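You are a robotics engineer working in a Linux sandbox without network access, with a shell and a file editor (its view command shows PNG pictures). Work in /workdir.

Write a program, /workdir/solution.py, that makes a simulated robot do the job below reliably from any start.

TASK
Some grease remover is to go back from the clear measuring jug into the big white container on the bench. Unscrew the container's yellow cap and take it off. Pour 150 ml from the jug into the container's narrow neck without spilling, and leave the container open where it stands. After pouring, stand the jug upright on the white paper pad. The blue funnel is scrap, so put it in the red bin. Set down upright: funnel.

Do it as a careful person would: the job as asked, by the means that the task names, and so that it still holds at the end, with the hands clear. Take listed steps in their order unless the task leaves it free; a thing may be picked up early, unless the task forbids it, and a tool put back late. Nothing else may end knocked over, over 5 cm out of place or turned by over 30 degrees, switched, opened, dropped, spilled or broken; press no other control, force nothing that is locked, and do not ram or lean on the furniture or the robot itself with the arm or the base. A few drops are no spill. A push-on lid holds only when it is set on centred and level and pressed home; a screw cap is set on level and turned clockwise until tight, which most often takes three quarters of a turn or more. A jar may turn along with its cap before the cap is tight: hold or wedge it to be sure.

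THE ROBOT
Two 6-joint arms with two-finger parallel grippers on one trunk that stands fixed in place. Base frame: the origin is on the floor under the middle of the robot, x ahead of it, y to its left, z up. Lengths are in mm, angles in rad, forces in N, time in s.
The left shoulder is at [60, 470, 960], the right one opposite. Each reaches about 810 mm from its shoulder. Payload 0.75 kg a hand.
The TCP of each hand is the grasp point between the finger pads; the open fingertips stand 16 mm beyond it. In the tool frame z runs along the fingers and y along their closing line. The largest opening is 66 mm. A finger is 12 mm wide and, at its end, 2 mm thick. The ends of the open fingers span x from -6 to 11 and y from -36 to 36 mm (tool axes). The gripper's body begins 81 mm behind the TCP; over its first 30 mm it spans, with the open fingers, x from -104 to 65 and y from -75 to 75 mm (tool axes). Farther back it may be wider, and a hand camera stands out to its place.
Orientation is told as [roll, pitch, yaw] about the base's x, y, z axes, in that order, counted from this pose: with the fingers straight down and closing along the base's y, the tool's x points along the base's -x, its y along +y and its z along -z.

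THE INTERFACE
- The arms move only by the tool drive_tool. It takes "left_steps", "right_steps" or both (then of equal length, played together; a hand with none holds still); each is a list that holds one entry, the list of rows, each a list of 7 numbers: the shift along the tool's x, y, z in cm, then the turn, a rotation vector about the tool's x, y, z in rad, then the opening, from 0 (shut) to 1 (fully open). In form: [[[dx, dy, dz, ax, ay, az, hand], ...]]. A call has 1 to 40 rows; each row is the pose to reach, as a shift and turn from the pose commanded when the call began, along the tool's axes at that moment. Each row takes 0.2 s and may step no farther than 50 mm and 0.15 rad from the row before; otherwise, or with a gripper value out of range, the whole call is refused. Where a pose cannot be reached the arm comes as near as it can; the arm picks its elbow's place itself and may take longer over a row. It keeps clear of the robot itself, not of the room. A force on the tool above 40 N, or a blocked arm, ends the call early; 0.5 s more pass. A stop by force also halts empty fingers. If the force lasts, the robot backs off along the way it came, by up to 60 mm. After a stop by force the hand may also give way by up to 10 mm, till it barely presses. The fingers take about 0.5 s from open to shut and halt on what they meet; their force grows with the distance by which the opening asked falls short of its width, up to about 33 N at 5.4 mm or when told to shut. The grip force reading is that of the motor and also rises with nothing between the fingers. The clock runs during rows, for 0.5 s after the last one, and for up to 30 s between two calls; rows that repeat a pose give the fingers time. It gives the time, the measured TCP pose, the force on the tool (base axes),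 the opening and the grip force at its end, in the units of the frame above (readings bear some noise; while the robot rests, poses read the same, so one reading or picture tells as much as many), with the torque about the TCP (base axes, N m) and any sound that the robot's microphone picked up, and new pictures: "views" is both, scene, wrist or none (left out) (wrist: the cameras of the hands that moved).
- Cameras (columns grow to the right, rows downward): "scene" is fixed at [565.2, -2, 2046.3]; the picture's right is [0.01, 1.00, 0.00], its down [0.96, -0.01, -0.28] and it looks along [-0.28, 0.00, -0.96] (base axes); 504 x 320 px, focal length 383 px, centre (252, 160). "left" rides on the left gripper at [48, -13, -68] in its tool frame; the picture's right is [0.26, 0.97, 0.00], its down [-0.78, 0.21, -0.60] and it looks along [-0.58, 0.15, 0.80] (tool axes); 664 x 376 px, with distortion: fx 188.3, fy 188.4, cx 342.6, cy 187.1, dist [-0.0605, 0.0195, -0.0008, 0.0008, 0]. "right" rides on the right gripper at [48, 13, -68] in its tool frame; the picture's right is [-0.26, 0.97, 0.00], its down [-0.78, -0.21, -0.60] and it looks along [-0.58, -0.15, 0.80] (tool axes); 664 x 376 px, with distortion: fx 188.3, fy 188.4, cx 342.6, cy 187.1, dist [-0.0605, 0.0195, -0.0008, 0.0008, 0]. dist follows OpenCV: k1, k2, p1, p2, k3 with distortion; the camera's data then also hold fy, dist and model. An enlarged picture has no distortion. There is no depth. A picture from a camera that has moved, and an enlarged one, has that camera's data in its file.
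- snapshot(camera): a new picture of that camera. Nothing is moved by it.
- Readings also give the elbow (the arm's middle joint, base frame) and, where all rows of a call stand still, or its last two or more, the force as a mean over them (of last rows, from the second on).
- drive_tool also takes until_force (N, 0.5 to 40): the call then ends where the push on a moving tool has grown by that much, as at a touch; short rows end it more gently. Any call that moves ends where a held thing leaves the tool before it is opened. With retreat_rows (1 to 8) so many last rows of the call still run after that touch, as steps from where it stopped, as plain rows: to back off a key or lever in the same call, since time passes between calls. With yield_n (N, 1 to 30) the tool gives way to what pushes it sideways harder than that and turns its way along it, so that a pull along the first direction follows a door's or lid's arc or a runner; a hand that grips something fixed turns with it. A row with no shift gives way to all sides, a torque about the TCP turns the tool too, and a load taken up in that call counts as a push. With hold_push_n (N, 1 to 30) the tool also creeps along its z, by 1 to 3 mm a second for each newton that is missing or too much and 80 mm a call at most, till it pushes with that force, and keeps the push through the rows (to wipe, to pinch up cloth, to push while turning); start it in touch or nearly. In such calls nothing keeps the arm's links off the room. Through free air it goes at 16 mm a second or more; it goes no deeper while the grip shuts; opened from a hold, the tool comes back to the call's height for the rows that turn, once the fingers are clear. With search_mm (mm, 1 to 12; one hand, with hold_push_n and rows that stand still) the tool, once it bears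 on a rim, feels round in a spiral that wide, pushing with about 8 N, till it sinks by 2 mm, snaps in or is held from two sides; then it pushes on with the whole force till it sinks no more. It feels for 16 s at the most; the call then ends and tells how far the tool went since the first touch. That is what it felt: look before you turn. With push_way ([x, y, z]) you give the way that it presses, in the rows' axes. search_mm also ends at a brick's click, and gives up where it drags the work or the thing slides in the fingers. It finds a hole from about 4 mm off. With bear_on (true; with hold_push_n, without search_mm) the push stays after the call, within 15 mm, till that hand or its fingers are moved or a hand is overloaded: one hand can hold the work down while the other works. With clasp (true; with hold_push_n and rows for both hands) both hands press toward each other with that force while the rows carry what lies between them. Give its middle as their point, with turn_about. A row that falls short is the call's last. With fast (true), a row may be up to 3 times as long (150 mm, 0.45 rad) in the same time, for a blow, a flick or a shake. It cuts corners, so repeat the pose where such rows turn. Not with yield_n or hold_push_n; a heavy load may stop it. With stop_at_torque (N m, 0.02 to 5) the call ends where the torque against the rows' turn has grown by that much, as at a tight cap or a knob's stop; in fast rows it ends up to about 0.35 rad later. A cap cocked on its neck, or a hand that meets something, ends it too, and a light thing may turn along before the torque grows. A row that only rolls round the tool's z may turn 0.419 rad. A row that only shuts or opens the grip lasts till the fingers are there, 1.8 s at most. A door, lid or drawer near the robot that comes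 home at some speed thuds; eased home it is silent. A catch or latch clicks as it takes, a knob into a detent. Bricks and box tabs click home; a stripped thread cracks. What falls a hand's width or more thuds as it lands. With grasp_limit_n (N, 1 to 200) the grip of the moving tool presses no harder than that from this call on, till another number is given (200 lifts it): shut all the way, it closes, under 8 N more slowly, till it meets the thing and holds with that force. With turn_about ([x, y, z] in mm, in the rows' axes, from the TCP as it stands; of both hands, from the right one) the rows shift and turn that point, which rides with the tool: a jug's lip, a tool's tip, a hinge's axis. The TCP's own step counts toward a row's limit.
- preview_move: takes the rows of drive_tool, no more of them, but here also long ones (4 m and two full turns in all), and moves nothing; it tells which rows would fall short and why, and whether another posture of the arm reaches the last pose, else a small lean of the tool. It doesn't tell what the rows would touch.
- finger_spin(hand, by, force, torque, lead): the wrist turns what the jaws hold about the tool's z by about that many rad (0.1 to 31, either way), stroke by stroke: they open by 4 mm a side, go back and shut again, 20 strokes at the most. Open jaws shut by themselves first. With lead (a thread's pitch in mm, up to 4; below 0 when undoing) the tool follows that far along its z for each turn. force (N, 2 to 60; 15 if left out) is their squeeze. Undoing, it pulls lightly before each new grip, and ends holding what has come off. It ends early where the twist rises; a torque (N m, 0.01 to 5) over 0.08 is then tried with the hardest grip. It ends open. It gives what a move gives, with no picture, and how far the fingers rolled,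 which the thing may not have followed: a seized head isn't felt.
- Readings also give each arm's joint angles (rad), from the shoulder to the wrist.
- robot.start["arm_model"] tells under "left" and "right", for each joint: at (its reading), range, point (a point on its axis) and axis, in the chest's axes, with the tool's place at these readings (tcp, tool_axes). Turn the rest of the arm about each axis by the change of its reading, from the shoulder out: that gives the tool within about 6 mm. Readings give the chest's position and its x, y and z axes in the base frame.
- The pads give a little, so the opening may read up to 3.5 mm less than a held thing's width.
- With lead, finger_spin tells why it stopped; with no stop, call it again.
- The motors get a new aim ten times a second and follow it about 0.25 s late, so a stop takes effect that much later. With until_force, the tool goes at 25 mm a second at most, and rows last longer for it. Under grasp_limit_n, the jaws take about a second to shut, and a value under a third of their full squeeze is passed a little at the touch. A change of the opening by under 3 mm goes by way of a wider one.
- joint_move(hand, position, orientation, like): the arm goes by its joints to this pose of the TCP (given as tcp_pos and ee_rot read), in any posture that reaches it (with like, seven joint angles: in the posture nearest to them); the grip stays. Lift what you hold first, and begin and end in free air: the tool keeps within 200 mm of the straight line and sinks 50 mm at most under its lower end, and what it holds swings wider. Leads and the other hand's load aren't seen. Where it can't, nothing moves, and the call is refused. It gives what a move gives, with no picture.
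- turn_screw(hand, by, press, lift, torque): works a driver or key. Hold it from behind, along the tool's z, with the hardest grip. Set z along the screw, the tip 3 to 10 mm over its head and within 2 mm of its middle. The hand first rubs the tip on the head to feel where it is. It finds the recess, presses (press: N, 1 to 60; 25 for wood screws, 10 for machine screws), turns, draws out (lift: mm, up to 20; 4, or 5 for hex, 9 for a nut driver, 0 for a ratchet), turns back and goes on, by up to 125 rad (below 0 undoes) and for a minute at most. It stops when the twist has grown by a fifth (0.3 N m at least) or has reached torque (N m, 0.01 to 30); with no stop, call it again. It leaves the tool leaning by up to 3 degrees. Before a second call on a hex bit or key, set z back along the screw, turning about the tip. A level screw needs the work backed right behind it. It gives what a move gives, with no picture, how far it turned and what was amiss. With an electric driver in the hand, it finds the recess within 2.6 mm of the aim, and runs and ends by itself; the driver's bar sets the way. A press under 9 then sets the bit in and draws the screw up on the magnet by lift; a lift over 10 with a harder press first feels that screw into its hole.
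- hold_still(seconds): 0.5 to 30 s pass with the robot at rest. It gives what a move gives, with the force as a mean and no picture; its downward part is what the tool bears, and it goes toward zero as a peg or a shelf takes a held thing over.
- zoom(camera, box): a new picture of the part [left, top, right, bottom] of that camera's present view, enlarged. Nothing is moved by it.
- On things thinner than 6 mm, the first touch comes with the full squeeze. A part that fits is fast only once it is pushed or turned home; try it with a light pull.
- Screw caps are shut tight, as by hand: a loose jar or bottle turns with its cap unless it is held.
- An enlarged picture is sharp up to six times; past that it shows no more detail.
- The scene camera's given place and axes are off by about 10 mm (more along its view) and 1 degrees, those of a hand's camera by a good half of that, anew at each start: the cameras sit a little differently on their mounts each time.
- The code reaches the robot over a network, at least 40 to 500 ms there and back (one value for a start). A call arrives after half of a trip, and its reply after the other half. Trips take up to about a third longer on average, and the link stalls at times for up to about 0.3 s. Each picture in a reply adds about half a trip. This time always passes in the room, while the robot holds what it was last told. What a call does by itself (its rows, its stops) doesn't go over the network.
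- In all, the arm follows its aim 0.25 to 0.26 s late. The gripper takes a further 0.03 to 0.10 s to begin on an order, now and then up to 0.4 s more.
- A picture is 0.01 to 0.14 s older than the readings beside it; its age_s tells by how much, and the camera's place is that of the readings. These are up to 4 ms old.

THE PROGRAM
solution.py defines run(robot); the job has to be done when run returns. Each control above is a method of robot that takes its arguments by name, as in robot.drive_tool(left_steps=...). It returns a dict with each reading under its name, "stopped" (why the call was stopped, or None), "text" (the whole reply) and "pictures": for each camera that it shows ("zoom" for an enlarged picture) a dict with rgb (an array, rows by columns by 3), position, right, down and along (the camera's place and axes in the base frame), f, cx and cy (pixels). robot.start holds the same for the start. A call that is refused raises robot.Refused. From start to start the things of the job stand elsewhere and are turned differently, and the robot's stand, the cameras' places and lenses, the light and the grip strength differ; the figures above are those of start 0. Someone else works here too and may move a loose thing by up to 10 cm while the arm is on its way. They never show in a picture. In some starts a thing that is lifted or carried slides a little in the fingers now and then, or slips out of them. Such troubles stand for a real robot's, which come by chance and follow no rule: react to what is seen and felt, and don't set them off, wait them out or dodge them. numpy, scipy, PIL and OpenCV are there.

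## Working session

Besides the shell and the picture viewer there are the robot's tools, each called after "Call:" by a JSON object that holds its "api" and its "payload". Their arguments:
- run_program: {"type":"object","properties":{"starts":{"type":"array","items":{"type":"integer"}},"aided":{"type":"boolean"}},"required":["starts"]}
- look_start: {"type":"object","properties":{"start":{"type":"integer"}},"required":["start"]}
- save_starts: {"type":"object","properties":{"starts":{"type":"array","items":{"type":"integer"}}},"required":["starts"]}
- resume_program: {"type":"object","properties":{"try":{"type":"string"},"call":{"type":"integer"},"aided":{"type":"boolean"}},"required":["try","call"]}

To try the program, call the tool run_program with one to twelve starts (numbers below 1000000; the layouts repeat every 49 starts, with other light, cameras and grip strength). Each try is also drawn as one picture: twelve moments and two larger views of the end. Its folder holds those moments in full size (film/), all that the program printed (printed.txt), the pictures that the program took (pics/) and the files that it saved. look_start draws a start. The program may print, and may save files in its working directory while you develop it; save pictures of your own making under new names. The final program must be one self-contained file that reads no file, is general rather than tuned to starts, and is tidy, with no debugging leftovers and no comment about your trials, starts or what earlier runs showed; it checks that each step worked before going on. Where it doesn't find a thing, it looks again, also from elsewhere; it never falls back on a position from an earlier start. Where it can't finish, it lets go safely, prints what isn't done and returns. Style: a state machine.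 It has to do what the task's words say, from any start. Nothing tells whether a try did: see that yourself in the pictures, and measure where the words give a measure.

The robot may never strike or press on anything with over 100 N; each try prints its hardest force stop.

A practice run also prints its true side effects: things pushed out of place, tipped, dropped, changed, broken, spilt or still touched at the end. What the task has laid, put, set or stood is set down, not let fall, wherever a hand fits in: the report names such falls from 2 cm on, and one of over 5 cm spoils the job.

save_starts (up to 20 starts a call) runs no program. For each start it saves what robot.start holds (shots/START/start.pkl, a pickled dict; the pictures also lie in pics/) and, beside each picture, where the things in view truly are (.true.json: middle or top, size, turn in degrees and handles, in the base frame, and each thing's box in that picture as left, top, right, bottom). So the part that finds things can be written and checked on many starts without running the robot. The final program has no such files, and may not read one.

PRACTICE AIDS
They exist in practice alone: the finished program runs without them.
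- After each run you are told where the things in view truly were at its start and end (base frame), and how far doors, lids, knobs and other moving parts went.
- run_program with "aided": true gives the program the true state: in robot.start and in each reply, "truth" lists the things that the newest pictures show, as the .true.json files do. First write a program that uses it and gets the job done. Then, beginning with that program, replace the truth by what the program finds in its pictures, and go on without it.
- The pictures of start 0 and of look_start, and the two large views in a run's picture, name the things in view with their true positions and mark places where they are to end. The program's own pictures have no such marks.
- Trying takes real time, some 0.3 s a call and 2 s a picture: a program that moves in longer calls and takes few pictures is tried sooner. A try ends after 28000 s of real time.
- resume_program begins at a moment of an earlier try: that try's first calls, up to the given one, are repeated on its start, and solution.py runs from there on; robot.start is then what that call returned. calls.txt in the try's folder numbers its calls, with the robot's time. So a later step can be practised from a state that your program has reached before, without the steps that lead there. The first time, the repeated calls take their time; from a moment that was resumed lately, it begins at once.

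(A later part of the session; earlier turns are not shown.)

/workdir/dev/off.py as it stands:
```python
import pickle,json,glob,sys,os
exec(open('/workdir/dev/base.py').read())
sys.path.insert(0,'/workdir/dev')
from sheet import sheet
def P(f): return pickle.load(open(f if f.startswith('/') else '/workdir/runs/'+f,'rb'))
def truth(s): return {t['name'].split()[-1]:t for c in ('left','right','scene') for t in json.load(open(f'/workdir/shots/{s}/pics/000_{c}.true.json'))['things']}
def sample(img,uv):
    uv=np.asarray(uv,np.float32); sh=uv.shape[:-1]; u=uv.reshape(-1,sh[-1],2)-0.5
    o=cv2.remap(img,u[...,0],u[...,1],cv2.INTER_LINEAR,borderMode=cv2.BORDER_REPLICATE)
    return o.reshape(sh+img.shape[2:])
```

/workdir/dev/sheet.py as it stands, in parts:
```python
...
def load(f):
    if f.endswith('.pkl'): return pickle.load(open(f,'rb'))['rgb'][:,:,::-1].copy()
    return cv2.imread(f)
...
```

```bash
cd /workdir; for f in e2 e5 e6 e7 e8 e10 e12; do echo "## $f"; cat dev/$f.py; done; cat dev/tj.py dev/sheet.py; ls runs; ls runs/017_start2 | head -30
```

```text
## e2

def run(robot):
    x = X(robot)
    jug, jy = x.obj("jug"); con, cy = x.obj("container"); fun, fy = x.obj("funnel"); bn, _ = x.obj("bin")
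    x.zoom("scene", jug, 90, "s_jug")
    for i, (eye, off) in enumerate([([330, -520, 940], 0.45), ([330, -500, 885], 0.35), ([379, -450, 885], 0.35)]):
        T = look_pose("right", np.array(eye, float), jug + [30, 0, 0], off=off)
        print(T[:3,3], ik("right", T))
        x.jgo("right", T); x.show("right")
        x.snap("right", "r_full%d" % i)
        x.zoom("right", jug + [20, 0, 0], 95, "r_jug%d" % i)
        x.zoom("right", jug + [75, 0, 35], 45, "r_h%d" % i)
    x.go("right", pose([300, -400, 1150], tool_rot(0.5, 0.6)))
    for i, (roll, h) in enumerate([(0, 1.0), (0, 0.3), (math.pi / 2, 0.3)]):
        x.jgo("right", pose([450, -200, 1250], tool_rot(0.7, 0.0, roll)), hand=h); x.grip("right", h, 2); x.show("right")
        x.zoom("scene", x.meas("right")[:3, 3] - 70 * heading(0.7), 110, "s_g%d" % i)
        x.snap("right", "r_g%d" % i)
## e5

def run(robot):
    x = X(robot)
    cap, cy = x.obj("lid"); s = "right"; h = "left"
    R = tool_rot(cy + math.pi, math.radians(25))
    bar = cap + 77 * heading(cy) - [0, 0, 85]
    x.jgo(h, pose(bar - 110 * R[:, 2] + [0, 0, 20], R)); x.show(h)
    g = see_cap(x, h, cap, "h0"); x.snap(h, "h1")
    bar = g + 77 * heading(cy) - [0, 0, 85]
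    x.go(h, pose(bar - 40 * R[:, 2], R)); x.go(h, pose(bar, R), step=15); settle(x, h, pose(bar, R)); x.show(h); x.snap(h, "h2")
    x.grip(h, 0.0); x.show(h)
    az0 = math.atan2(*(cap - SHOULDER[s])[1::-1]); dip = math.radians(42)
    R = tool_rot(az0 - 0.7, dip)
    x.jgo(s, pose(cap - 70 * R[:, 2] + [0, 0, 20], R)); x.show(s)
    g = see_cap(x, s, cap, "cap0") + [0, 0, 3]
    for k in range(6):
        x.go(s, pose(g, R), step=15); settle(x, s, pose(g, R)); x.show(s)
        x.grip(s, 0.0); x.show(s)
        C = x.cmd[s]
        x.drive(s, [pose(C[:3, 3] + [0, 0, 0.1 * j], rotz(0.07 * j) @ C[:3, :3]) for j in range(1, 21)]); x.show(s); tr(x, k)
        x.grip(s, 1.0)
        C = x.cmd[s]
        x.drive(s, [pose(C[:3, 3] + [0, 0, 3], rotz(-0.14 * j) @ C[:3, :3]) for j in range(1, 11)]); x.show(s); tr(x, "back")
        g = see_cap(x, s, g, "cap%d" % (k + 1)) + [0, 0, 3]
## e6

def run(robot):
    x = X(robot); s = "right"
    R = tool_rot(0.6, math.radians(42)); p = np.array([260, -10, 1150.0])
    x.jgo(s, pose(p + [0, 0, 40], R)); x.go(s, pose(p, R), step=15)
    def sh(tag):
        M = x.meas(s); print(tag, "t%.1f" % x.r["clock"], (x.cmd[s][:3, 3] - p).round(1), (M[:3, 3] - p).round(1), np.degrees(rotvec(M[:3, :3] @ R.T)).round(1), x.r[s + "_ft_force"])
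    sh("arrive")
    x.take(robot.hold_still(seconds=2)); sh("hold")
    for k in (3, 6, 9, 12, 15, 12, 9, 6, 3, 0):
        x.go(s, pose(p + [0, 0, k], R)); sh("z")
    x.take(robot.hold_still(seconds=2)); sh("hold")
    for k in (3, 6, 9, 6, 3, 0):
        x.drive(s, [pose(p + k * heading(2.0), R)] * 3); sh("side")
    for amp in (10, 6):
        for d in ([0, 0, 1], [0, 0, -1]):
            x.go(s, pose(p + 20 * np.array(d), R))
            P = [pose(p + amp * 0.7 ** (j // 2) * (-1) ** (j // 2) * np.array([-0.6, 0.3, 1]), R) for j in range(10)] + [pose(p, R)]
            x.drive(s, P); sh("dither %d" % amp)
## e7

def run(robot):
    x = X(robot); s = "right"; h = "left"
    x.hand[h] = 0.0
    x.snap("scene"); x.snap("right"); x.snap("left")
    R = x.cmd[s][:3, :3]; g = np.array([302.5, 48.8, 1081.0])
    x.go(s, pose(g, R)); settle(x, s, pose(g, R)); x.grip(s, 0.0)
    x.go(s, pose(x.cmd[s][:3, 3] + [0, 0, 45], R), step=8); x.show(s); tr(x, "lifted")
    x.grip(h, 1.0); C = x.cmd[h]; x.go(h, pose(C[:3, 3] - 100 * C[:3, 2] + [0, 0, 40], C[:3, :3]))
    R = tool_rot(0.0, math.radians(42))
    x.jgo(s, pose([360, -400, 1100], R)); x.go(s, pose([360, -420, 830], R)); x.show(s)
    x.go(s, pose([360, -420, 812], R), step=3); x.show(s); tr(x, "down")
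    x.grip(s, 1.0); x.go(s, pose([340, -420, 960], R)); tr(x, "let go")
    x.zoom("scene", [307, 48, 1083], 50, "s_neck")
    base = np.array([309, -226, 800.0])
    x.go(s, pose([250, -330, 960], tool_rot(0.0, math.radians(52)))); x.show(s)
    r = see_liquid(x, s, base, "liq0")
    R = tool_rot(0.0, math.radians(30)); bar = np.array([r[0], r[1] - 95, r[2] + 88])
    T = pose(bar - 45 * R[:, 2], R)
    x.go(s, T, hand=0.6); settle(x, s, T); x.show(s)
    x.snap(s, "pre"); x.zoom("scene", bar, 90, "s_pre")
    r = see_liquid(x, s, r[:3], "liq1")
## e8

def run(robot):
    x = X(robot); s = "right"; h = "left"
    x.hand[s] = 0.55
    x.snap("scene"); x.snap("right"); x.snap("left")
    R = tool_rot(0.0, math.radians(30)); T = pose([322, -314, 884], R)
    x.go(s, T, step=10); settle(x, s, T); x.show(s); x.snap(s, "in")
    x.grip(s, 0.0); x.show(s); trj(x, "gripped"); x.snap(s, "gripped")
    x.go(s, pose(x.cmd[s][:3, 3] + [0, 0, 60], x.cmd[s][:3, :3]), step=8); x.show(s); trj(x, "lifted"); x.snap(s, "lifted")
    c, yaw = x.obj("jug"); J = pose(c - rotz(yaw) @ [14, 0, 72.5], rotz(yaw)); G = np.linalg.inv(J) @ x.meas(s)
    print("G", G.round(3).tolist())
    neck = np.array([307, 48, 1083.0]); psi = math.radians(155)
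    eye = neck + 260 * heading(math.radians(70)) - 50 * heading(psi) + [0, 0, 50]
    x.jgo(h, look_pose(h, eye, neck - 70 * heading(psi) + [0, 0, 20], off=0.1)); x.show(h)
    x.go(s, pose(x.cmd[s][:3, 3] + [20, 0, 230], x.cmd[s][:3, :3]), step=20)
    x.go(s, jug_pose(neck + [40, -100, 160], psi, 0) @ G, step=20, turn=0.08); x.show(s); trj(x, "up")
    x.zoom(h, neck - 70 * heading(psi) + [0, 0, 60], 130, "l_up")
    for th, up in ((25, 90), (45, 50), (52, 35)):
        T = jug_pose(neck - 10 * heading(psi) + [0, 0, up], psi, math.radians(th)) @ G
        x.go(s, T, step=10, turn=0.04); settle(x, s, T); x.show(s); trj(x, th); print("   want", (T @ np.linalg.inv(G) @ [14, 0, 72.5, 1]).round(1))
        x.zoom(h, neck - 60 * heading(psi) + [0, 0, 20], 100, "l_%d" % th)
    x.snap(h, "l_full"); x.snap(s, "r_full"); x.zoom("scene", neck - 60 * heading(psi), 120, "s_52")
## e10

def run(robot):
    np.set_printoptions(suppress=True)
    x = X(robot); s = "right"; h = "left"
    x.hand[s] = 0.0
    x.cmd[s] = fk(s, [0.9238322955657617, 0.18779468151874285, 1.1321328495385359, -0.27186411440968594, 0.6612304565424812, -0.6234889190887952])
    x.snap("scene"); x.snap("left")
    neck = np.array([307, 48, 1083.0]); psi = math.radians(160)
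    J = pose(np.array([405, -9, 1141.0]) - rotz(math.radians(-22)) @ roty(-math.radians(53)) @ [14, 0, 72.5], rotz(math.radians(-22)) @ roty(-math.radians(53)))
    G = np.linalg.inv(J) @ x.meas(s)
    print("lip", carry(J, JUG_LIP) - neck)
    tg = neck - 60 * heading(psi) + [0, 0, 25]
    x.jgo(h, look_pose(h, tg + 300 * heading(psi - math.pi / 2) + [0, 0, 25], tg, off=0.25)); x.show(h)
    def qof(T): return min(ik(s, T, 0), key=lambda q: np.abs(q - read_q(x.r, s)).sum())
    def step(T, n=3, sp=0.03):
        for k in range(n):
            q0 = read_q(x.r, s); d = qof(T) - q0
            if k and np.linalg.norm(T[:3, 3] - x.meas(s)[:3, 3]) < 2: break
            x.go(s, fk(s, qof(x.cmd[s]) + d), step=8, turn=sp)
            q = read_q(x.r, s)
            print("  ask", np.degrees(d).round(1), "got", np.degrees(q - q0).round(1), "lag", np.degrees(qof(x.cmd[s]) - q).round(1), "err", (x.meas(s)[:3, 3] - T[:3, 3]).round(1))
    def pics(tag, mid):
        x.zoom(h, mid, 85, "l_" + tag); x.zoom("scene", mid, 100, "s_" + tag)
        print(tag, x.r["clock"], [(t["centre"], t.get("yaw"), t.get("tilt")) for k, t in x.truth.items() if k.split()[-1] in ("container", "jug")])
    for th, up in ((30, 90), (0, 165), (30, 90), (45, 45), (52, 25)):
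        Jg = pour_pose(neck - 8 * heading(psi) + [0, 0, up], psi, math.radians(th))
        step(Jg @ G); pics("%d_%d" % (th, x.r["clock"]), carry(Jg, JUG_MIDDLE))
    x.zoom(h, neck, 40, "l_neck"); x.zoom("scene", neck, 50, "s_neck"); x.snap(h, "l_full"); x.snap("scene", "s_full")
    x.zoom("scene", x.meas(h)[:3, 3] - 70 * x.meas(h)[:3, 2], 130, "s_hand")
    print("G", G.tolist(), "q", qof(x.cmd[s]).tolist())
## e12

def run(robot):
    np.set_printoptions(suppress=True)
    x = X(robot); x.hand["right"] = 0.0; x.cmd["right"] = np.array([[0.5348451147528002, -0.7422723771643939, 0.40369842868629446, 463.0458651229704], [-0.58195092223818, 0.022787714285634315, 0.8129045726183165, 40.832575342632936], [-0.6125959739756662, -0.6697107123052128, -0.4197781967806915, 1186.0993669094942], [0.0, 0.0, 0.0, 1.0]])
    p = Pour(x, [307, 48, 1066], math.radians(172), np.array([[-0.06805415341533298, -0.9916502763039365, -0.10953703350579279, 94.39718577250642], [-0.5816935556561057, -0.049760247167880974, 0.8118845515896633, 10.788539746928649], [-0.8105561297720719, 0.1189691023254285, -0.5734501836958487, 86.27824117912121], [0.0, 0.0, 0.0, 1.0]]))
    p.see_neck(); p.see("a", 12)
    for t in (53, 55, 56, 57, 58, 59, 60, 61, 62, 63, 64, 65):
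        p.step([-5, 0, 31], t, 1); p.see("t%d_0" % t)
        if t > 55:
            if t in (58, 60, 63): x.zoom("left", p.neck + [0, 0, 15], 45, "n%d" % t); x.zoom("scene", p.neck, 70, "s%d" % t)
            x.take(robot.hold_still(seconds=2.0)); p.see("t%d_1" % t)
    for k in range(2):
        x.take(robot.hold_still(seconds=5.0)); p.see("w%d" % k)
    p.step([-5, 0, 33], 58, 1); x.take(robot.hold_still(seconds=3.0)); p.see("back")
    x.zoom("scene", p.neck, 140, "s")
exec(open('/workdir/dev/off.py').read())
for f in ('vision','jug','track'): exec(open('/workdir/dev/%s.py'%f).read())
np.set_printoptions(suppress=True,linewidth=200)
import time
def overlay(v,pts,curves,x,flip=True):
    im=v.rgb[:,:,::-1].copy(); uv=v.project(pts)
    for (n,k,sg,*cov),col in zip(curves(uv,2),[(0,255,0),(0,255,255),(255,0,255),(255,255,0),(0,0,255),(255,128,0),(255,255,255),(0,128,255)]*2):
        if not len(sg): continue
        seg,t,_=probes(uv,sg,6); c=uv[seg[:,0]]*(1-t)+uv[seg[:,1]]*t
        for o in cov: c=c[~within(c,o)]
        for p in c:
            if np.abs(p).max()<3000: cv2.circle(im,tuple(((p-.5)*16).astype(int)),12,col,-1,cv2.LINE_AA,4)
    return cv2.rotate(im,cv2.ROTATE_180) if flip else im
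def trueJ(d):
    t=[o for o in d['truth'] if o['name'].endswith('jug')][0]; R=rotz(math.radians(t['yaw']-4*t['tilt']/50))@roty(-math.radians(t['tilt']))
    return pose(np.array(t['centre'])-R@[14,0,72.5],R),t
if __name__=='__main__':
  G=grey_gains(P('014_start2/l_full.pkl')['rgb']); ims=[]
  for f in ['014_start2/l_'+n for n in ('0_165','30_160','45_177','52_179')]+['012_start2/l_25','012_start2/l_45','013_start2/v95_15','013_start2/v95_30']:
    d=P(f+'.pkl'); v=View(d,G); J,t=trueJ(d)
    pts=lambda x: jug_points(moved(J,x,JUG_MIDDLE),x[6],unit([x[7],x[8],1])); cv=jug_curves(v,J); t0=time.time()
    x,q=best_fit(v,pts,cv,[0,0,0,0,0,0,320,0,0],np.array([12,12,12,.06,.06,.06,50,.06,.06]),12,(30,16,10,10,6,6,4,3,2),{'ends':.3,'far':.3})
    K=moved(J,x,JUG_MIDDLE); up=unit([x[7],x[8],1])
    print(f,x[:3].round(1),np.degrees(x[3:6]).round(1),'ml',x[6].round(1),np.degrees(x[7:]).round(1),'tilt',round(math.degrees(math.acos(up@K[:3,2])),1),t['tilt'],{k:round(a,2) for k,a in q.items()},round(time.time()-t0,1))
    ims.append(overlay(v,pts(x),cv,x))
  sheet(ims[:4],2,'/workdir/pics/sheet.png')
import sys,pickle,cv2,numpy as np,glob,os
def load(f):
    if f.endswith('.pkl'): return pickle.load(open(f,'rb'))['rgb'][:,:,::-1].copy()
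    return cv2.imread(f)
def sheet(ims,cols,out,names=None,scale=1.0):
    H=max(i.shape[0] for i in ims); W=max(i.shape[1] for i in ims)
    rows=(len(ims)+cols-1)//cols
    S=np.zeros((rows*H,cols*W,3),np.uint8)
    for k,i in enumerate(ims):
        i=np.ascontiguousarray(i)
        if names: cv2.putText(i,names[k],(4,14),0,0.5,(0,255,255),1)
        S[k//cols*H:k//cols*H+i.shape[0],k%cols*W:k%cols*W+i.shape[1]]=i
    if scale!=1: S=cv2.resize(S,None,fx=scale,fy=scale,interpolation=cv2.INTER_AREA if scale<1 else cv2.INTER_CUBIC)
    cv2.imwrite(out,S)
if __name__=='__main__':
    cols=int(sys.argv[1]); scale=float(sys.argv[2]); fs=sys.argv[3:]
    sheet([load(f) for f in fs],cols,'/workdir/pics/sheet.png',[os.path.basename(f) for f in fs],scale)
002_start1
004_start0
005_start16
006_start1
006_start10
006_start14
006_start19
006_start2
006_start27
006_start28
006_start3
006_start4
006_start5
006_start6
006_start8
007_start2
008_start2
009_start3
010_start3
011_start2
012_start2
013_start2
014_start2
015_start2
016_start2
017_start2
018_start2
019_start2
020_start2
a.pkl
back.pkl
calls.txt
film
film.png
n58.pkl
n60.pkl
n63.pkl
neck.pkl
pics
printed.txt
s.pkl
s58.pkl
s60.pkl
s63.pkl
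solution.py
t53_0.pkl
t55_0.pkl
t56_0.pkl
t56_1.pkl
t57_0.pkl
t57_1.pkl
t58_0.pkl
t58_1.pkl
t59_0.pkl
t59_1.pkl
t60_0.pkl
t60_1.pkl
t61_0.pkl
t61_1.pkl
```

View /workdir/start0/pics/000_scene.png

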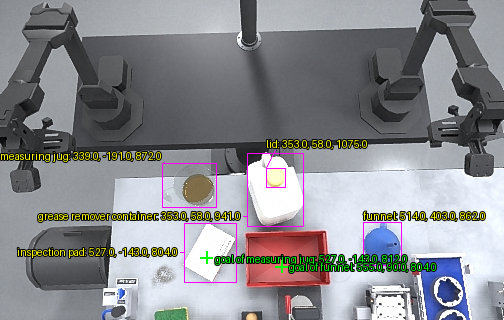

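```bash
cd /workdir; cat runs/017_start2/printed.txt | cut -c1-200 | head -50; echo; cat runs/019_start2/printed.txt | cut -c1-200 | tail -12; echo; cat runs/008_start2/printed.txt | cut -c1-250 | head -40; python3 -c "
import pickle
S=pickle.load(open('shots/2/start.pkl','rb'));print(S.keys());print({k:(v.keys()) for k,v in S['pictures'].items()});print(S['text'][:1500] if 'text' in S else '')
d=pickle.load(open('runs/017_start2/a.pkl','rb'));print(d.keys(), d['rgb'].shape, d['f'],d['cx'],d['cy']); print(d['truth'])
"
```

```text
neck [-4.98  4.86  1.56 -0.02 -0.03  0.  ] {'mouth': 0.8369526863098145, 'sides': 0.5199999809265137}
a t189.0 lip [-5.4  1.7 28.8] tilt 49.62 ml 304.1 brim 486 roll -0.2 q 4.18 F 33
t53_0 t192.1 lip [-8.1 -3.7 21.9] tilt 52.12 ml 308.5 brim 426 roll -0.6 q 3.42 F 21
t55_0 t193.8 lip [-5.7 -2.3 22.4] tilt 53.53 ml 311.5 brim 393 roll -1.2 q 3.75 F 33
t56_0 t195.5 lip [-4.7  0.7 29.7] tilt 56.15 ml 306.7 brim 333 roll 0.1 q 3.48 F 33
t56_1 t198.4 lip [-3.9  1.4 29.7] tilt 56.28 ml 304.0 brim 330 roll -0.1 q 3.52 F 28
t57_0 t199.6 lip [-3.1  1.3 29.2] tilt 56.53 ml 306.9 brim 324 roll -0.3 q 3.63 F 11
t57_1 t202.5 lip [-3.1  1.3 30.7] tilt 56.85 ml 286.1 brim 317 roll -0.1 q 3.39 F 11
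t58_0 t203.7 lip [-5.7  1.  31.6] tilt 58.02 ml 309.0 brim 292 roll -0.2 q 3.82 F 9
t58_1 t206.8 lip [-5.7  0.8 33. ] tilt 58.38 ml 284.9 brim 284 roll -0.1 q 3.84 F 9
t59_0 t208.1 lip [-6.  -2.9 32.9] tilt 59.18 ml 305.1 brim 268 roll 0.2 q 3.62 F 31
t59_1 t211.0 lip [-4.9 -2.5 33.1] tilt 59.05 ml 305.5 brim 270 roll 0.2 q 3.51 F 26
t60_0 t212.1 lip [-5.5 -0.6 27.8] tilt 59.74 ml 305.3 brim 256 roll -0.1 q 3.52 F 33
t60_1 t215.3 lip [-4.9 -0.4 28. ] tilt 59.74 ml 301.0 brim 256 roll -0.1 q 3.70 F 27
t61_0 t216.6 lip [-6.1  0.7 25.6] tilt 60.80 ml 299.7 brim 235 roll -0.7 q 3.62 F 12
t61_1 t219.4 lip [-5.3  0.6 27.6] tilt 60.70 ml 286.4 brim 237 roll -0.4 q 3.31 F 13
t62_0 t220.7 lip [-5.8  0.9 30.7] tilt 61.68 ml 282.3 brim 218 roll -0.2 q 3.40 F 14
t62_1 t223.6 lip [-5.7  0.9 32.1] tilt 61.97 ml 268.4 brim 213 roll -0.1 q 3.49 F 11
t63_0 t224.7 lip [-4.8 -1.3 35.6] tilt 63.19 ml 268.0 brim 190 roll -0.0 q 2.85 F 31
t63_1 t227.8 lip [-4.3 -1.6 35.9] tilt 63.18 ml 236.9 brim 190 roll 0.5 q 3.00 F 26
t64_0 t228.8 lip [-3.9 -0.4 33.3] tilt 63.67 ml 236.5 brim 182 roll 0.1 q 3.35 F 31
t64_1 t231.7 lip [-3.5  0.2 33. ] tilt 63.60 ml 227.4 brim 183 roll -0.0 q 3.58 F 26
t65_0 t232.9 lip [-6.  -0.8 30.2] tilt 65.07 ml 224.4 brim 158 roll -0.2 q 3.49 F 31
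t65_1 t235.8 lip [-5.7 -0.2 30.1] tilt 65.22 ml 207.8 brim 155 roll -0.4 q 3.24 F 27
w0 t241.7 lip [-5.   0.2 31.3] tilt 65.19 ml 196.6 brim 156 roll -0.2 q 3.75 F 19
w1 t247.6 lip [-4.5  0.6 32.9] tilt 65.15 ml 187.5 brim 156 roll -0.2 q 3.20 F 15
back t253.4 lip [-0.9  4.3 50.6] tilt 59.47 ml 186.7 brim 262 roll 2.7 q 2.85 F 21

  File "solution.py", line 530, in run
    p.step(off, t, 2); out = []; t0 = x.r["clock"]
    ~~~~~~^^^^^^^^^^^
  File "solution.py", line 520, in step
    x.go(s, fk(s, qof(x.cmd[s]) + qof(T) - read_q(x.r, s)), step=5, turn=sp)
                                  ~~~^^^
  File "solution.py", line 517, in <lambda>
    qof = lambda T: min(ik(s, T, 0), key=lambda q: np.abs(q - read_q(x.r, s)).sum())
                    ~~~^^^^^^^^^^^^^^^^^^^^^^^^^^^^^^^^^^^^^^^^^^^^^^^^^^^^^^^^^^^^^
ValueError: min() iterable argument is empty

 left t=5.0 pos [ 308.5  228.5 1059. ] err [-0.5  1.8  2.5] roterr [ 0.6 -0.7 -0.1] F [2.9, 1.3, 5.9] Tq [-0.02, 0.17, -0.41] w 66.0 0.0 q [ 0.24 -0.26  2.24  1.23  1.19 -1.87]
cap seen [ 302.4   41.8 1079.2] [-4.5 -1.4] 0.89
 left t=8.4 pos [303.  118.5 993.7] err [-1.3  4.2 -2.8] roterr [ 0.8 -0.3  0. ] F [-9.2, 7.8, 0.4] Tq [0.09, 0.0, -0.09] w 66.0 0.0 q [ 0.61 -0.    2.23  1.54  0.83 -2.07]
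 left t=10.3 pos [305.5 118.4 993.9] err [ 1.2  4.1 -2.6] roterr [ 1.  -0.3  0.2] F [-9.5, 8.4, 0.1] Tq [0.06, -0.26, 0.63] w 20.8 33.6 q [ 0.61 -0.    2.22  1.54  0.83 -2.06]
 right t=14.9 pos [ 262.1   25.3 1135.9] err [ 0.5 -3.3 -5.9] roterr [-1.4 -0.1 -0.2] F [-2.5, -18.6, -8.9] Tq [-0.25, 0.21, -0.2] w 66.0 0.1 q [ 1.42  0.3   1.13 -0.72  1.28  1.04]
cap seen [ 303.9   51.6 1076.7] [ 1.3 -1.9] 0.82
 right t=19.2 pos [ 306.3   52.1 1072.9] err [  3.9   3.  -19.4] roterr [-2.1 -0.7  0.1] F [2.6, 4.0, -2.5] Tq [0.23, -0.12, 0.19] w 66.0 0.0 q [ 1.34  0.41  1.17 -0.73  1.09  1.09]
 right t=20.8 pos [ 304.4   52.4 1078.8] err [  2.    3.3 -13.5] roterr [-2.  -0.9  0.6] F [-0.1, -1.8, 0.4] Tq [0.05, -0.53, -0.03] w 46.9 32.8 q [ 1.34  0.41  1.16 -0.72  1.1   1.08]
 right t=25.4 pos [ 304.7   47.8 1072.6] err [  2.3  -1.3 -21.7] roterr [-2.6 -1.   0.2] F [-14.9, -17.5, -16.9] Tq [0.05, -0.73, -0.25] w 46.5 32.0 q [ 0.93  0.41  1.15  0.68  1.13 -1.05]
0 [('container', [306.0, 48.0, 942.0], 94.0, 0), ('jug', [309.0, -240.0, 872.0], -90.0, 0), ('lid', [306.0, 47.0, 1077.0], 173.0, 0)]
 right t=30.5 pos [ 302.1   47.4 1091.5] err [-0.3 -1.7 -5.8] roterr [-0.9 -0.1  0.1] F [-3.3, -21.0, -7.9] Tq [0.17, 0.07, 0.2] w 66.0 0.1 q [ 1.34  0.38  1.16 -0.7   1.11  1.07]
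back [('container', [306.0, 48.0, 941.0], 94.0, 0), ('jug', [309.0, -240.0, 872.0], -90.0, 0), ('lid', [306.0, 48.0, 1076.0], 173.0, 0)]
cap seen [ 301.    49.1 1076. ] [ 1.8 -2.1] 0.9
 right t=31.7 pos [ 300.9   48.5 1079.6] err [-0.1 -0.6  0.6] roterr [-0.2 -0.4 -0.2] F [1.9, 3.1, 8.0] Tq [-0.25, 0.16, -0.16] w 66.0 0.0 q [ 1.35  0.39  1.18 -0.73  1.11  1.11]
 right t=33.3 pos [ 299.7   49.4 1079.3] err [-1.3  0.3  0.3] roterr [-0.5 -0.7  0.2] F [-2.6, -3.3, 3.9] Tq [-0.25, -0.02, -0.25] w 46.5 32.9 q [ 1.35  0.4   1.18 -0.74  1.1   1.1 ]
 right t=37.9 pos [ 306.    45.2 1073. ] err [ 5.  -3.9 -8. ] roterr [-1.4  0.1 -1.3] F [-11.3, -15.4, -7.8] Tq [-0.31, -0.03, -0.28] w 45.5 30.2 q [ 0.93  0.38  1.21  0.69  1.08 -1.06]
1 [('container', [306.0, 48.0, 941.0], 94.0, 0), ('jug', [309.0, -240.0, 872.0], -90.0, 0), ('lid', [306.0, 48.0, 1077.0], -102.0, 0)]
 right t=43.2 pos [ 301.5   47.3 1078.1] err [ 0.5 -1.8 -5.9] roterr [-0.8 -0.4  0.2] F [-3.8, -20.5, -7.3] Tq [0.23, -0.04, 0.21] w 65.7 0.0 q [ 1.34  0.39  1.19 -0.73  1.11  1.09]
back [('container', [306.0, 48.0, 941.0], 94.0, 0), ('jug', [309.0, -240.0, 872.0], -90.0, 0), ('lid', [306.0, 48.0, 1077.0], -103.0, 0)]
cap seen [ 301.6   48.6 1077.3] [ 1.5 -2.3] 0.97
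 right t=46.7 pos [ 301.6   49.4 1077.3] err [-0.9  1.  -8.3] roterr [-1.6 -0.2  0.3] F [-2.0, -4.2, -1.7] Tq [-0.29, -0.06, -0.19] w 65.7 0.0 q [ 1.34  0.4   1.18 -0.72  1.1   1.08]
 right t=48.6 pos [ 302.2   49.7 1079.3] err [-0.3  1.3 -6.3] roterr [-1.9 -0.8  0.9] F [-1.5, -7.4, -0.1] Tq [-0.42, -0.36, 0.0] w 45.9 32.7 q [ 1.34  0.4   1.18 -0.72  1.1   1.07]
 right t=53.2 pos [ 306.2   46.2 1073. ] err [  3.7  -2.2 -14.6] roterr [-2.1 -0.9 -0.2] F [-12.6, -15.7, -7.1] Tq [-0.1, -0.59, -0.24] w 45.5 32.3 q [ 0.93  0.4   1.17  0.68  1.11 -1.06]
2 [('container', [307.0, 48.0, 941.0], 94.0, 0), ('jug', [309.0, -240.0, 872.0], -90.0, 0), ('lid', [307.0, 48.0, 1078.0], -21.0, 0)]
 right t=58.3 pos [ 302.1   46.7 1084.6] err [-0.4 -1.7 -6. ] roterr [-0.9  0.   0.3] F [-4.3, -20.5, -7.4] Tq [0.15, 0.11, 0.13] w 65.7 0.0 q [ 1.34  0.38  1.18 -0.71  1.1   1.08]
back [('container', [307.0, 48.0, 941.0], 94.0, 0), ('jug', [309.0, -240.0, 872.0], -90.0, 0), ('lid', [307.0, 48.0, 1078.0], -22.0, 0)]
cap seen [ 302.    48.6 1077.9] [ 1.2 -2.2] 1.0
 right t=59.4 pos [ 302.6   48.1 1081.4] err [ 0.6 -0.5  0.5] roterr [-0.3 -0.4  0.1] F [1.0, 3.9, 7.5] Tq [-0.2, 0.16, -0.17] w 65.7 0.0 q [ 1.34  0.39  1.18 -0.73  1.11  1.09]
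 right t=61.2 pos [ 301.3   49.4 1081.1] err [-0.7  0.8  0.2] roterr [-0.2 -0.6  0.2] F [-1.5, -8.4, 0.0] Tq [0.28, 0.05, 0.13] w 45.9 33.1 q [ 1.35  0.39  1.18 -0.74  1.1   1.1 ]
 right t=65.8 pos [ 305.5   44.5 1076.2] err [ 3.5 -4.1 -6.7] roterr [-1.  -0.5 -0.7] F [-12.3, -17.2, -6.7] Tq [0.06, -0.25, -0.25] w 45.9 33.0 q [ 0.93  0.38  1.21  0.69  1.08 -1.07]
3 [('container', [307.0, 48.0, 941.0], 94.0, 0), ('jug', [309.0, -240.0, 872.0], -90.0, 0), ('lid', [306.0, 48.0, 1081.0], 58.0, 1)]
 right t=71.5 pos [ 302.2   46.7 1081.3] err [ 0.2 -1.9 -4.6] roterr [-0.9 -0.1  0. ] F [-2.8, -16.0, -3.8] Tq [0.11, 0.08, 0.08] w 66.0 0.1 q [ 1.34  0.39  1.17 -0.72  1.12  1.08]
back [('container', [307.0, 48.0, 941.0], 94.0, 0), ('jug', [309.0, -240.0, 872.0], -90.0, 0), ('lid', [307.0, 48.0, 1078.0], 57.0, 0)]
cap seen [ 302.7   48.6 1078.3] [ 1.4 -2.5] 0.94
 right t=72.6 pos [ 302.6   48.  1081.3] err [-0.1 -0.6 -0. ] roterr [-0.2 -0.3 -0.2] F [1.2, 3.5, 7.3] Tq [-0.26, 0.19, -0.2] w 66.0 0.1 q [ 1.34  0.39  1.18 -0.73  1.11  1.1 ]
 right t=74.2 pos [ 301.5   49.5 1080.4] err [-1.2  0.9 -0.9] roterr [-0.2 -0.5 -0.1] F [-1.4, 1.9, 5.7] Tq [-0.2, 0.05, -0.23] w 45.9 33.0 q [ 1.35  0.4   1.18 -0.73  1.1   1.1 ]
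 right t=78.8 pos [ 306.1   45.6 1077.1] err [ 3.4 -3.  -6.2] roterr [-1.  -0.3 -0.6] F [-12.6, -19.2, -6.7] Tq [0.05, -0.22, -0.21] w 45.9 33.3 q [ 0.93  0.39  1.19  0.69  1.09 -1.07]
4 [('container', [307.0, 48.0, 941.0], 94.0, 0), ('jug', [309.0, -240.0, 872.0], -90.0, 0), ('lid', [306.0, 48.0, 1084.0], 137.0, 1)]
 right t=83.7 pos [ 303.1   46.5 1080.8] err [ 0.4 -2.1 -5.5] roterr [-0.9 -0.1  0.3] F [-3.7, -20.2, -7.6] Tq [0.17, 0.05, 0.16] w 66.0 0.1 q [ 1.34  0.39  1.18 -0.72  1.11  1.08]
back [('container', [307.0, 48.0, 941.0], 94.0, 0), ('jug', [309.0, -240.0, 872.0], -90.0, 0), ('lid', [307.0, 48.0, 1078.0], 137.0, 0)]
dict_keys(['stopped', 'text', 'clock', 'left_tcp_pos', 'left_ee_rot', 'left_ft_force', 'left_wrist_torque', 'left_width', 'left_finger_force', 'left_joint angles', 'left_elbow', 'right_tcp_pos', 'right_ee_rot', 'right_ft_force', 'right_wrist_torque', 'right_width', 'right_finger_force', 'right_joint angles', 'right_elbow', 'chest position', 'chest axes', 'pictures', 'arm_model'])
{'scene': dict_keys(['position', 'right', 'down', 'along', 'f', 'cx', 'cy', 'age_s', 'rgb']), 'right': dict_keys(['position', 'right', 'down', 'along', 'f', 'cx', 'cy', 'fy', 'dist', 'model', 'age_s', 'rgb']), 'left': dict_keys(['position', 'right', 'down', 'along', 'f', 'cx', 'cy', 'fy', 'dist', 'model', 'age_s', 'rgb'])}
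clock: 0.0
left_tcp_pos: [300.6, 469.7, 1158.2]
left_ee_rot: [0.0, 0.007, 0.002]
left_ft_force: [-0.9, -0.2, -1.2]
left_wrist_torque: [0.02, -0.05, -0.01]
left_width: 66.0
left_finger_force: 0.1
left_joint angles: [0.002, -0.335, 0.0, 1.585, 0.0, 1.901, 0.002]
left_elbow: [17.1, 470.0, 1263.0]
right_tcp_pos: [300.5, -470.3, 1158.3]
right_ee_rot: [-0.002, 0.007, -0.003]
right_ft_force: [0.3, -0.2, 0.2]
right_wrist_torque: [0.0, 0.0, 0.01]
right_width: 66.0
right_finger_force: 0.0
right_joint angles: [0.0, -0.337, 0.0, 1.585, -0.002, 1.901, 0.002]
right_elbow: [17.1, -469.9, 1262.9]
chest position: [-0.1, 0.0, 960.1]
chest axes: [[1.0, 0.0, 0.0], [0.0, 1.0, 0.0], [0.0, 0.0, 1.0]]
dict_keys(['position', 'right', 'down', 'along', 'f', 'cx', 'cy', 'age_s', 'rgb', 'reading', 'truth', 'cmd']) (377, 664, 3) 622.7 298.3 506.1
[{'name': 'grease remover container', 'centre': [307.0, 48.0, 941.0], 'size': [185.0, 128.0, 283.0], 'yaw': 94.0, 'tilt': 0, 'foot_top_z': [800.0, 1083.0], 'handles': [[302.0, 125.0, 982.0]]}, {'name': 'measuring jug', 'centre': [421.0, 36.0, 1117.0], 'size': [173.0, 120.0, 145.0], 'yaw': -3.0, 'tilt': 50, 'foot_top_z': [1003.0, 1231.0], 'handles': [[468.0, 34.0, 1183.0]]}, {'name': 'inspection pad', 'centre': [522.0, -287.0, 804.0], 'size': [148.0, 105.0, 9.0], 'yaw': -95.0, 'tilt': 0, 'foot_top_z': [800.0, 809.0]}, {'name': 'funnel', 'centre': [337.0, 340.0, 862.0], 'size': [135.0, 115.0, 125.0], 'yaw': 154.0, 'tilt': 0, 'foot_top_z': [800.0, 925.0]}, {'name': 'height gauge lever', 'centre': [607.0, 7.0, 938.0], 'handles': [[584.0, 6.0, 938.0]], 'moves': 'turns', 'axis': [0.0, 1.0, 0.0], 'pivot': [659.0, 8.0, 938.0], 'now': -0.0, 'shut_open': [0.0, 60.0]}, {'name': 'reject bin', 'centre': [464.0, 10.0, 862.0], 'size': [150.0, 235.0, 125.0], 'yaw': 0.0, 'tilt':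 0, 'foot_top_z': [800.0, 925.0], 'handles': [[464.0, -104.0, 865.0]]}, {'name': 'height gauge', 'centre': [629.0, 50.0, 905.0], 'size': [130.0, 170.0, 210.0], 'yaw': -90.0, 'tilt': 0, 'foot_top_z': [800.0, 1010.0]}, {'name': 'gauge platen', 'centre': [609.0, 50.0, 838.0], 'moves': 'slides', 'axis': [0.0, 0.0, 1.0], 'now': -0.0, 'shut_open': [0.0, 55.0]}, {'name': 'steel ring', 'centre': [607.0, 490.0, 893.0], 'size': [80.0, 80.0, 26.0], 'yaw': -20.0, 'tilt': 0, 'foot_top_z': [880.0, 906.0]}, {'name': 'rubber stamp', 'centre': [629.0, -95.0, 839.0], 'size': [62.0, 32.0, 78.0], 'yaw': -90.0, 'tilt': 0, 'foot_top_z': [800.0, 878.0]}, {'name': 'steel ring', 'centre': [695.0, 490.0, 893.0], 'size': [80.0, 80.0, 26.0], 'yaw': -65.0, 'tilt': 0, 'foot_top_z': [880.0, 906.0]}]
```

```bash
cd /workdir; python3 -c "
import json
L=json.load(open('dev/layouts.json'))
for k,v in L.items(): print(k,' '.join('%s(%d,%d,%d)'%(n[:3],*a) for n,a in v.items()))
"; head -12 runs/017_start2/calls.txt; cat dev/tf2.py | head -20; cat dev/tc.py
```

```text
0 con(353,58,-164) jug(339,-191,-72) pad(527,-143,-30) fun(514,403,168) bin(555,90,0)
1 con(292,50,90) jug(306,-253,91) pad(447,-253,-98) fun(291,258,-177) bin(447,10,0)
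2 con(309,50,90) jug(309,-240,-90) pad(522,-287,-95) fun(337,340,154) bin(464,10,0)
3 con(380,0,90) jug(395,-270,81) pad(570,-256,0) fun(400,234,21) bin(535,-40,0)
4 con(284,100,90) jug(284,-165,-90) pad(438,-141,-177) fun(408,296,-145) bin(439,60,0)
5 con(398,50,90) jug(391,-175,-84) pad(481,-392,17) fun(531,273,-30) bin(553,10,0)
6 con(283,-56,-92) jug(305,-243,7) pad(410,-480,126) fun(331,193,-50) bin(467,-40,0)
7 con(308,50,90) jug(304,-236,-108) pad(411,-447,45) fun(476,255,125) bin(463,10,0)
8 con(299,50,90) jug(314,-286,-90) pad(475,-434,97) fun(544,214,-13) bin(454,10,0)
9 con(285,50,90) jug(338,-225,21) pad(454,-397,-10) fun(368,278,145) bin(440,10,0)
10 con(350,24,90) jug(327,-334,20) pad(517,-288,-108) fun(388,296,-79) bin(505,-16,0)
11 con(339,97,84) jug(363,-242,-48) pad(568,-171,158) fun(445,302,-99) bin(555,40,0)
12 con(360,0,90) jug(350,-287,-85) pad(527,-269,-13) fun(523,193,8) bin(515,-40,0)
13 con(280,-12,94) jug(282,-299,-100) pad(465,-376,24) fun(306,295,71) bin(475,10,0)
14 con(296,50,90) jug(385,-238,147) pad(434,-433,-101) fun(492,264,106) bin(451,10,0)
15 con(397,6,-87) jug(382,-248,98) pad(594,-275,2) fun(495,328,-99) bin(562,10,0)
16 con(305,-47,59) jug(299,-243,0) pad(505,-391,97) fun(444,204,-86) bin(505,-11,0)
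17 con(354,50,90) jug(354,-215,-90) pad(482,-442,159) fun(352,228,-91) bin(509,10,0)
18 con(318,40,74) jug(384,-172,-2) pad(465,-384,-55) fun(365,255,24) bin(505,39,0)
19 con(307,52,-10) jug(326,-275,-94) pad(526,-158,-168) fun(393,319,-36) bin(505,42,0)
20 con(291,50,90) jug(291,-215,-90) pad(463,-371,114) fun(285,291,-174) bin(446,10,0)
21 con(286,128,-85) jug(307,-150,126) pad(537,-283,-17) fun(514,289,-49) bin(505,42,0)
22 con(329,50,90) jug(394,-229,85) pad(449,-445,-167) fun(395,341,36) bin(484,10,0)
23 con(311,100,90) jug(394,-172,108) pad(429,-397,-93) fun(362,379,71) bin(466,60,0)
24 con(295,51,-82) jug(284,-170,-90) pad(418,-263,90) fun(397,290,-28) bin(471,10,0)
25 con(331,80,-92) jug(363,-165,-90) pad(535,-303,-75) fun(389,303,148) bin(518,60,0)
26 con(437,59,92) jug(447,-224,-50) pad(652,-237,-89) fun(517,264,-18) bin(605,34,0)
27 con(284,0,90) jug(291,-298,-85) pad(462,-469,-69) fun(365,198,-30) bin(439,-40,0)
28 con(308,29,-104) jug(323,-245,166) pad(518,-268,175) fun(344,232,16) bin(505,-19,0)
29 con(293,67,-94) jug(286,-237,-85) pad(445,-384,70) fun(388,373,-82) bin(465,60,0)
30 con(356,23,124) jug(354,-272,-179) pad(537,-317,-11) fun(449,344,-108) bin(555,42,0)
31 con(306,50,90) jug(317,-225,-170) pad(450,-401,-103) fun(373,352,-142) bin(461,10,0)
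32 con(312,-29,-176) jug(352,-297,143) pad(542,-302,78) fun(457,190,-161) bin(505,-27,0)
33 con(292,50,90) jug(273,-168,88) pad(475,-217,-22) fun(407,297,93) bin(447,10,0)
34 con(421,50,90) jug(403,-217,13) pad(570,-388,-13) fun(516,277,-109) bin(576,10,0)
35 con(345,0,90) jug(342,-300,103) pad(526,-280,-78) fun(364,195,-81) bin(500,-40,0)
36 con(304,50,90) jug(300,-287,-82) pad(481,-335,-67) fun(545,261,97) bin(459,10,0)
37 con(400,32,90) jug(376,-297,157) pad(606,-252,-79) fun(554,261,7) bin(555,-8,0)
38 con(355,0,90) jug(387,-315,-9) pad(518,-489,113) fun(327,195,90) bin(510,-40,0)
1 5.0 s drive_tool
2 5.1 s zoom
3 5.3 s snapshot
4 6.5 s drive_tool
5 7.7 s drive_tool
6 8.4 s drive_tool
7 8.5 s snapshot
8 10.3 s drive_tool
9 14.9 s drive_tool
10 15.1 s zoom
11 16.9 s drive_tool
12 17.7 s drive_tool
__name__='x'; exec(open('/workdir/dev/tj.py').read())
def fingers(g):
    P=[]
    for s in (1,-1):
        for z,lo,hi,t in ((16,g[0],g[1],g[2]),(-20,g[3],g[4],g[5])):
            P+= [[x,s*(33+y),z] for x in (lo,hi) for y in (0,t)]
    return np.array(P,float)
def curves(uv,x,reach):
    out=[]
    for k in (0,8):
        h=hull(uv[k:k+8],k); out.append((str(k),'dark',h[(h<k+4).any(1)]))
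    return out
g=np.array([-3,6.4,1,-11,14,15.7])
V=[]
for s in range(39):
    S=pickle.load(open(f'/workdir/shots/{s}/start.pkl','rb'))
    for side in ('right','left'):
        d=S['pictures'][side]; V.append((View(d,grey_gains(d['rgb'])),read_pose(S,side)))
from scipy.optimize import least_squares
pv=np.array([48,0,-68.])
__name__='x'; exec(open('/workdir/dev/tj.py').read()); exec(open('/workdir/dev/things.py').read())
L=json.load(open('/workdir/dev/layouts.json'))
if sys.argv[1]=='spots':
  for s in range(39):
    d=pickle.load(open(f'/workdir/shots/{s}/start.pkl','rb'))['pictures']['scene']; v=View(d,grey_gains(d['rgb'])); out=[]
    for n in L['0']:
        e=[np.linalg.norm(p[:2]-L[str(s)][n][:2]) for p in spots(v,n,4)]; k=int(np.argmin(e))
        if k or e[k]>62: out.append((n,k,round(e[k])))
    if out: print(s,out)
else:
  for s in (0,1,2,3,4,5,6,8,10,14,19,27,28):
    G=grey_gains(pickle.load(open(f'/workdir/shots/{s}/start.pkl','rb'))['pictures']['scene']['rgb']); out=[]; t0=time.time()
    for n in L['0']:
        f=f'/workdir/runs/00{6 if s else 4}_start{s}/s_{n[:3]}.pkl'
        if not os.path.exists(f): continue
        v=View(P(f),G); T,q=locate(v,n,spots(v,n,1)[0]); cx,cy,yaw=L[str(s)][n]; yaw=math.radians(yaw)
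        e=T[:2,3]+heading(yaw)[:2]*{'funnel':10,'jug':14}.get(n,0)-[cx,cy]; a=wrap(math.atan2(T[1,0],T[0,0])-yaw)
        if n=='pad': a=wrap(2*a)/2
        out.append('%s %3.0f %3.0f %4.1f q%.2f'%(n[:3],*e,math.degrees(a),q))
    print('%2d'%s,' | '.join(out),round(time.time()-t0,1))
```

```bash
cd /workdir; tail -7 runs/020_start2/printed.txt | cut -c1-260; grep -h -i "stop" runs/*/printed.txt | sort | uniq -c | cut -c1-300 | head; sed -n 20,34p dev/tf2.py | cut -c1-200 | head -3; cat runs/011_start2/printed.txt | cut -c1-200 | head -20
```

```text
left_ft_force: [-1.3, 2.2, 1.2]
left_wrist_torque: [0.05, 0.02, -0.13]
left_width: 66.0
left_finger_force: 0.0
left_joint angles: [0.518, -0.192, 0.0, 1.765, 1.21, 1.077, -1.4]
left_elbow: [61.0, 468.9, 1265.9]
rig
      1 STOP stopped in row 10 (right hand): the force on the tool passed its limit at 40 N (the readings are from after the stop); the commanded pose is now the measured one
      1 STOP stopped in row 11 (right hand): the force on the tool passed its limit at 40 N (the readings are from after the stop); the commanded pose is now the measured one
      1 STOP stopped in row 12 (right hand): the arm was blocked; the commanded pose is now the measured one
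      1 STOP stopped in row 31 (right hand): the arm was blocked; the commanded pose is now the measured one
      2 STOP stopped in row 5 (right hand): the force on the tool passed its limit at 40 N (the readings are from after the stop); the commanded pose is now the measured one
      1 STOP stopped in row 6 (right hand): the force on the tool passed its limit at 40 N (the readings are from after the stop); the commanded pose is now the measured one
      1 STOP stopped in row 7 (right hand): the force on the tool passed its limit at 40 N (the readings are from after the stop); the commanded pose is now the measured one
      4 STOP stopped in row 8 (right hand): the force on the tool passed its limit at 40 N (the readings are from after the stop); the commanded pose is now the measured one
      2 STOP stopped in row 9 (right hand): the force on the tool passed its limit at 40 N (the readings are from after the stop); the commanded pose is now the measured one
pv=np.array([48,0,-68.])
def pts(x,T,g): return carry(T@moved(np.eye(4),x,pv),fingers(g))
sp=np.array([6,6,6,.01,.01,.01])
 right t=105.9 pos [ 302.1   47.  1119.3] err [ 0.2  0.1 -2. ] roterr [ 0.  -0.3 -0.3] F [-4.5, -19.6, -10.5] Tq [0.19, -0.14, 0.16] w 46.5 32.8 q [ 1.34  0.39  1.05 -0.69  1.2   1.01]
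lifted [('container', [307.0, 48.0, 941.0], 94.0, 0), ('jug', [309.0, -240.0, 872.0], -90.0, 0), ('lid', [306.0, 46.0, 1119.0], -142.0, 1)]
 right t=115.4 pos [ 363.6 -412.3  833.8] err [3.6 7.7 3.8] roterr [ 1.2 -0.6 -0.2] F [4.0, 2.4, 7.2] Tq [0.0, 0.22, -0.05] w 46.5 32.6 q [ 0.35  0.08  2.79 -2.69  0.59  3.01]
 right t=117.1 pos [ 361.8 -413.1  817.5] err [1.8 6.9 5.5] roterr [ 0.9 -0.7 -0.6] F [-11.0, -6.2, 24.0] Tq [0.39, 0.5, 0.41] w 46.5 32.6 q [ 0.35  0.18  2.8  -2.72  0.69  3.07]
down [('container', [307.0, 48.0, 941.0], 94.0, 0), ('jug', [309.0, -240.0, 872.0], -90.0, 0), ('lid', [367.0, -423.0, 821.0], -169.0, 2)]
let go [('container', [307.0, 48.0, 941.0], 94.0, 0), ('jug', [309.0, -240.0, 872.0], -90.0, 0), ('lid', [366.0, -431.0, 811.0], -171.0, 0)]
 right t=123.8 pos [ 249.8 -330.1  957.6] err [-0.2 -0.1 -2.4] roterr [ 0.6 -0.3 -0.2] F [-3.0, -9.5, -4.8] Tq [0.1, -0.11, 0.21] w 65.3 0.1 q [ 1.13 -0.59  2.6  -0.75  0.95  1.53]
liquid seen [ 316.7 -217.5  796.2] [-0.3  1.5] 45.4 0.45
 right t=127.8 pos [ 277.5 -313.6  904.5] err [ 1.7  4.  -2.9] roterr [ 0.5  0.1 -0. ] F [5.6, 6.6, -7.7] Tq [0.12, 0.27, 0.27] w 39.6 0.1 q [ 1.29 -0.15  2.78 -1.52  0.98  2.54]
liquid seen [ 314.2 -205.2  795.6] [2.3 0.8] 44.1 0.18
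```

```bash
cd /workdir; grep -n "^\[" runs/020_start2/printed.txt | cut -c1-200; grep -l blocked runs/*/printed.txt; grep -B2 -A2 blocked runs/*/printed.txt | cut -c1-250 | head -20
```

```text
2:[array([ 1.08006078, -0.02704952,  1.87312449, -1.71502767,  1.10007304,
6:[0.3, -0.2, 1.9, 0.5, 0.9, -0.3] [ 0.305 -0.183  1.895  0.48   0.904 -0.286] 4.9
7:[0.2, -0.3, 2.1, -0.4, -0.7, 0.6] [ 0.202 -0.281  2.091 -0.405 -0.681  0.6  ] 3.3999999999999986
8:[0.3, -0.2, 1.9, 1.5, 0.8, -1.6] [ 0.293 -0.204  1.909  1.485  0.796 -1.599] 4.199999999999999
9:[0.2, -0.3, 2.0, 0.0, -0.8, 0.0] [ 0.202 -0.283  1.998  0.007 -0.787 -0.01 ] 3.8000000000000007
10:[ 0.497 -0.201  1.716  1.491  0.995 -1.597] 2.8000000000000007 clock: 28.5
runs/015_start2/printed.txt
runs/015_start2/printed.txt-a t43.4 lip [ 127.2 -125.4   47.3] tilt 8.35 ml 311.3 brim 1130 roll -2.1 q 0.37 F 23
runs/015_start2/printed.txt-STOP stopped in row 6 (right hand): the force on the tool passed its limit at 40 N (the readings are from after the stop); the commanded pose is now the measured one
runs/015_start2/printed.txt:STOP stopped in row 31 (right hand): the arm was blocked; the commanded pose is now the measured one
runs/015_start2/printed.txt-b t53.6 lip [ 132.6 -117.    22.8] tilt 18.46 ml 322.2 brim 1003 roll 0.6 q 0.52 F 2
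runs/015_start2/printed.txt:STOP stopped in row 12 (right hand): the arm was blocked; the commanded pose is now the measured one
runs/015_start2/printed.txt-STOP stopped in row 11 (right hand): the force on the tool passed its limit at 40 N (the readings are from after the stop); the commanded pose is now the measured one
runs/015_start2/printed.txt-c t59.5 lip [142.9 -88.9  22. ] tilt 18.87 ml 314.7 brim 998 roll -1.1 q 0.50 F 14
```

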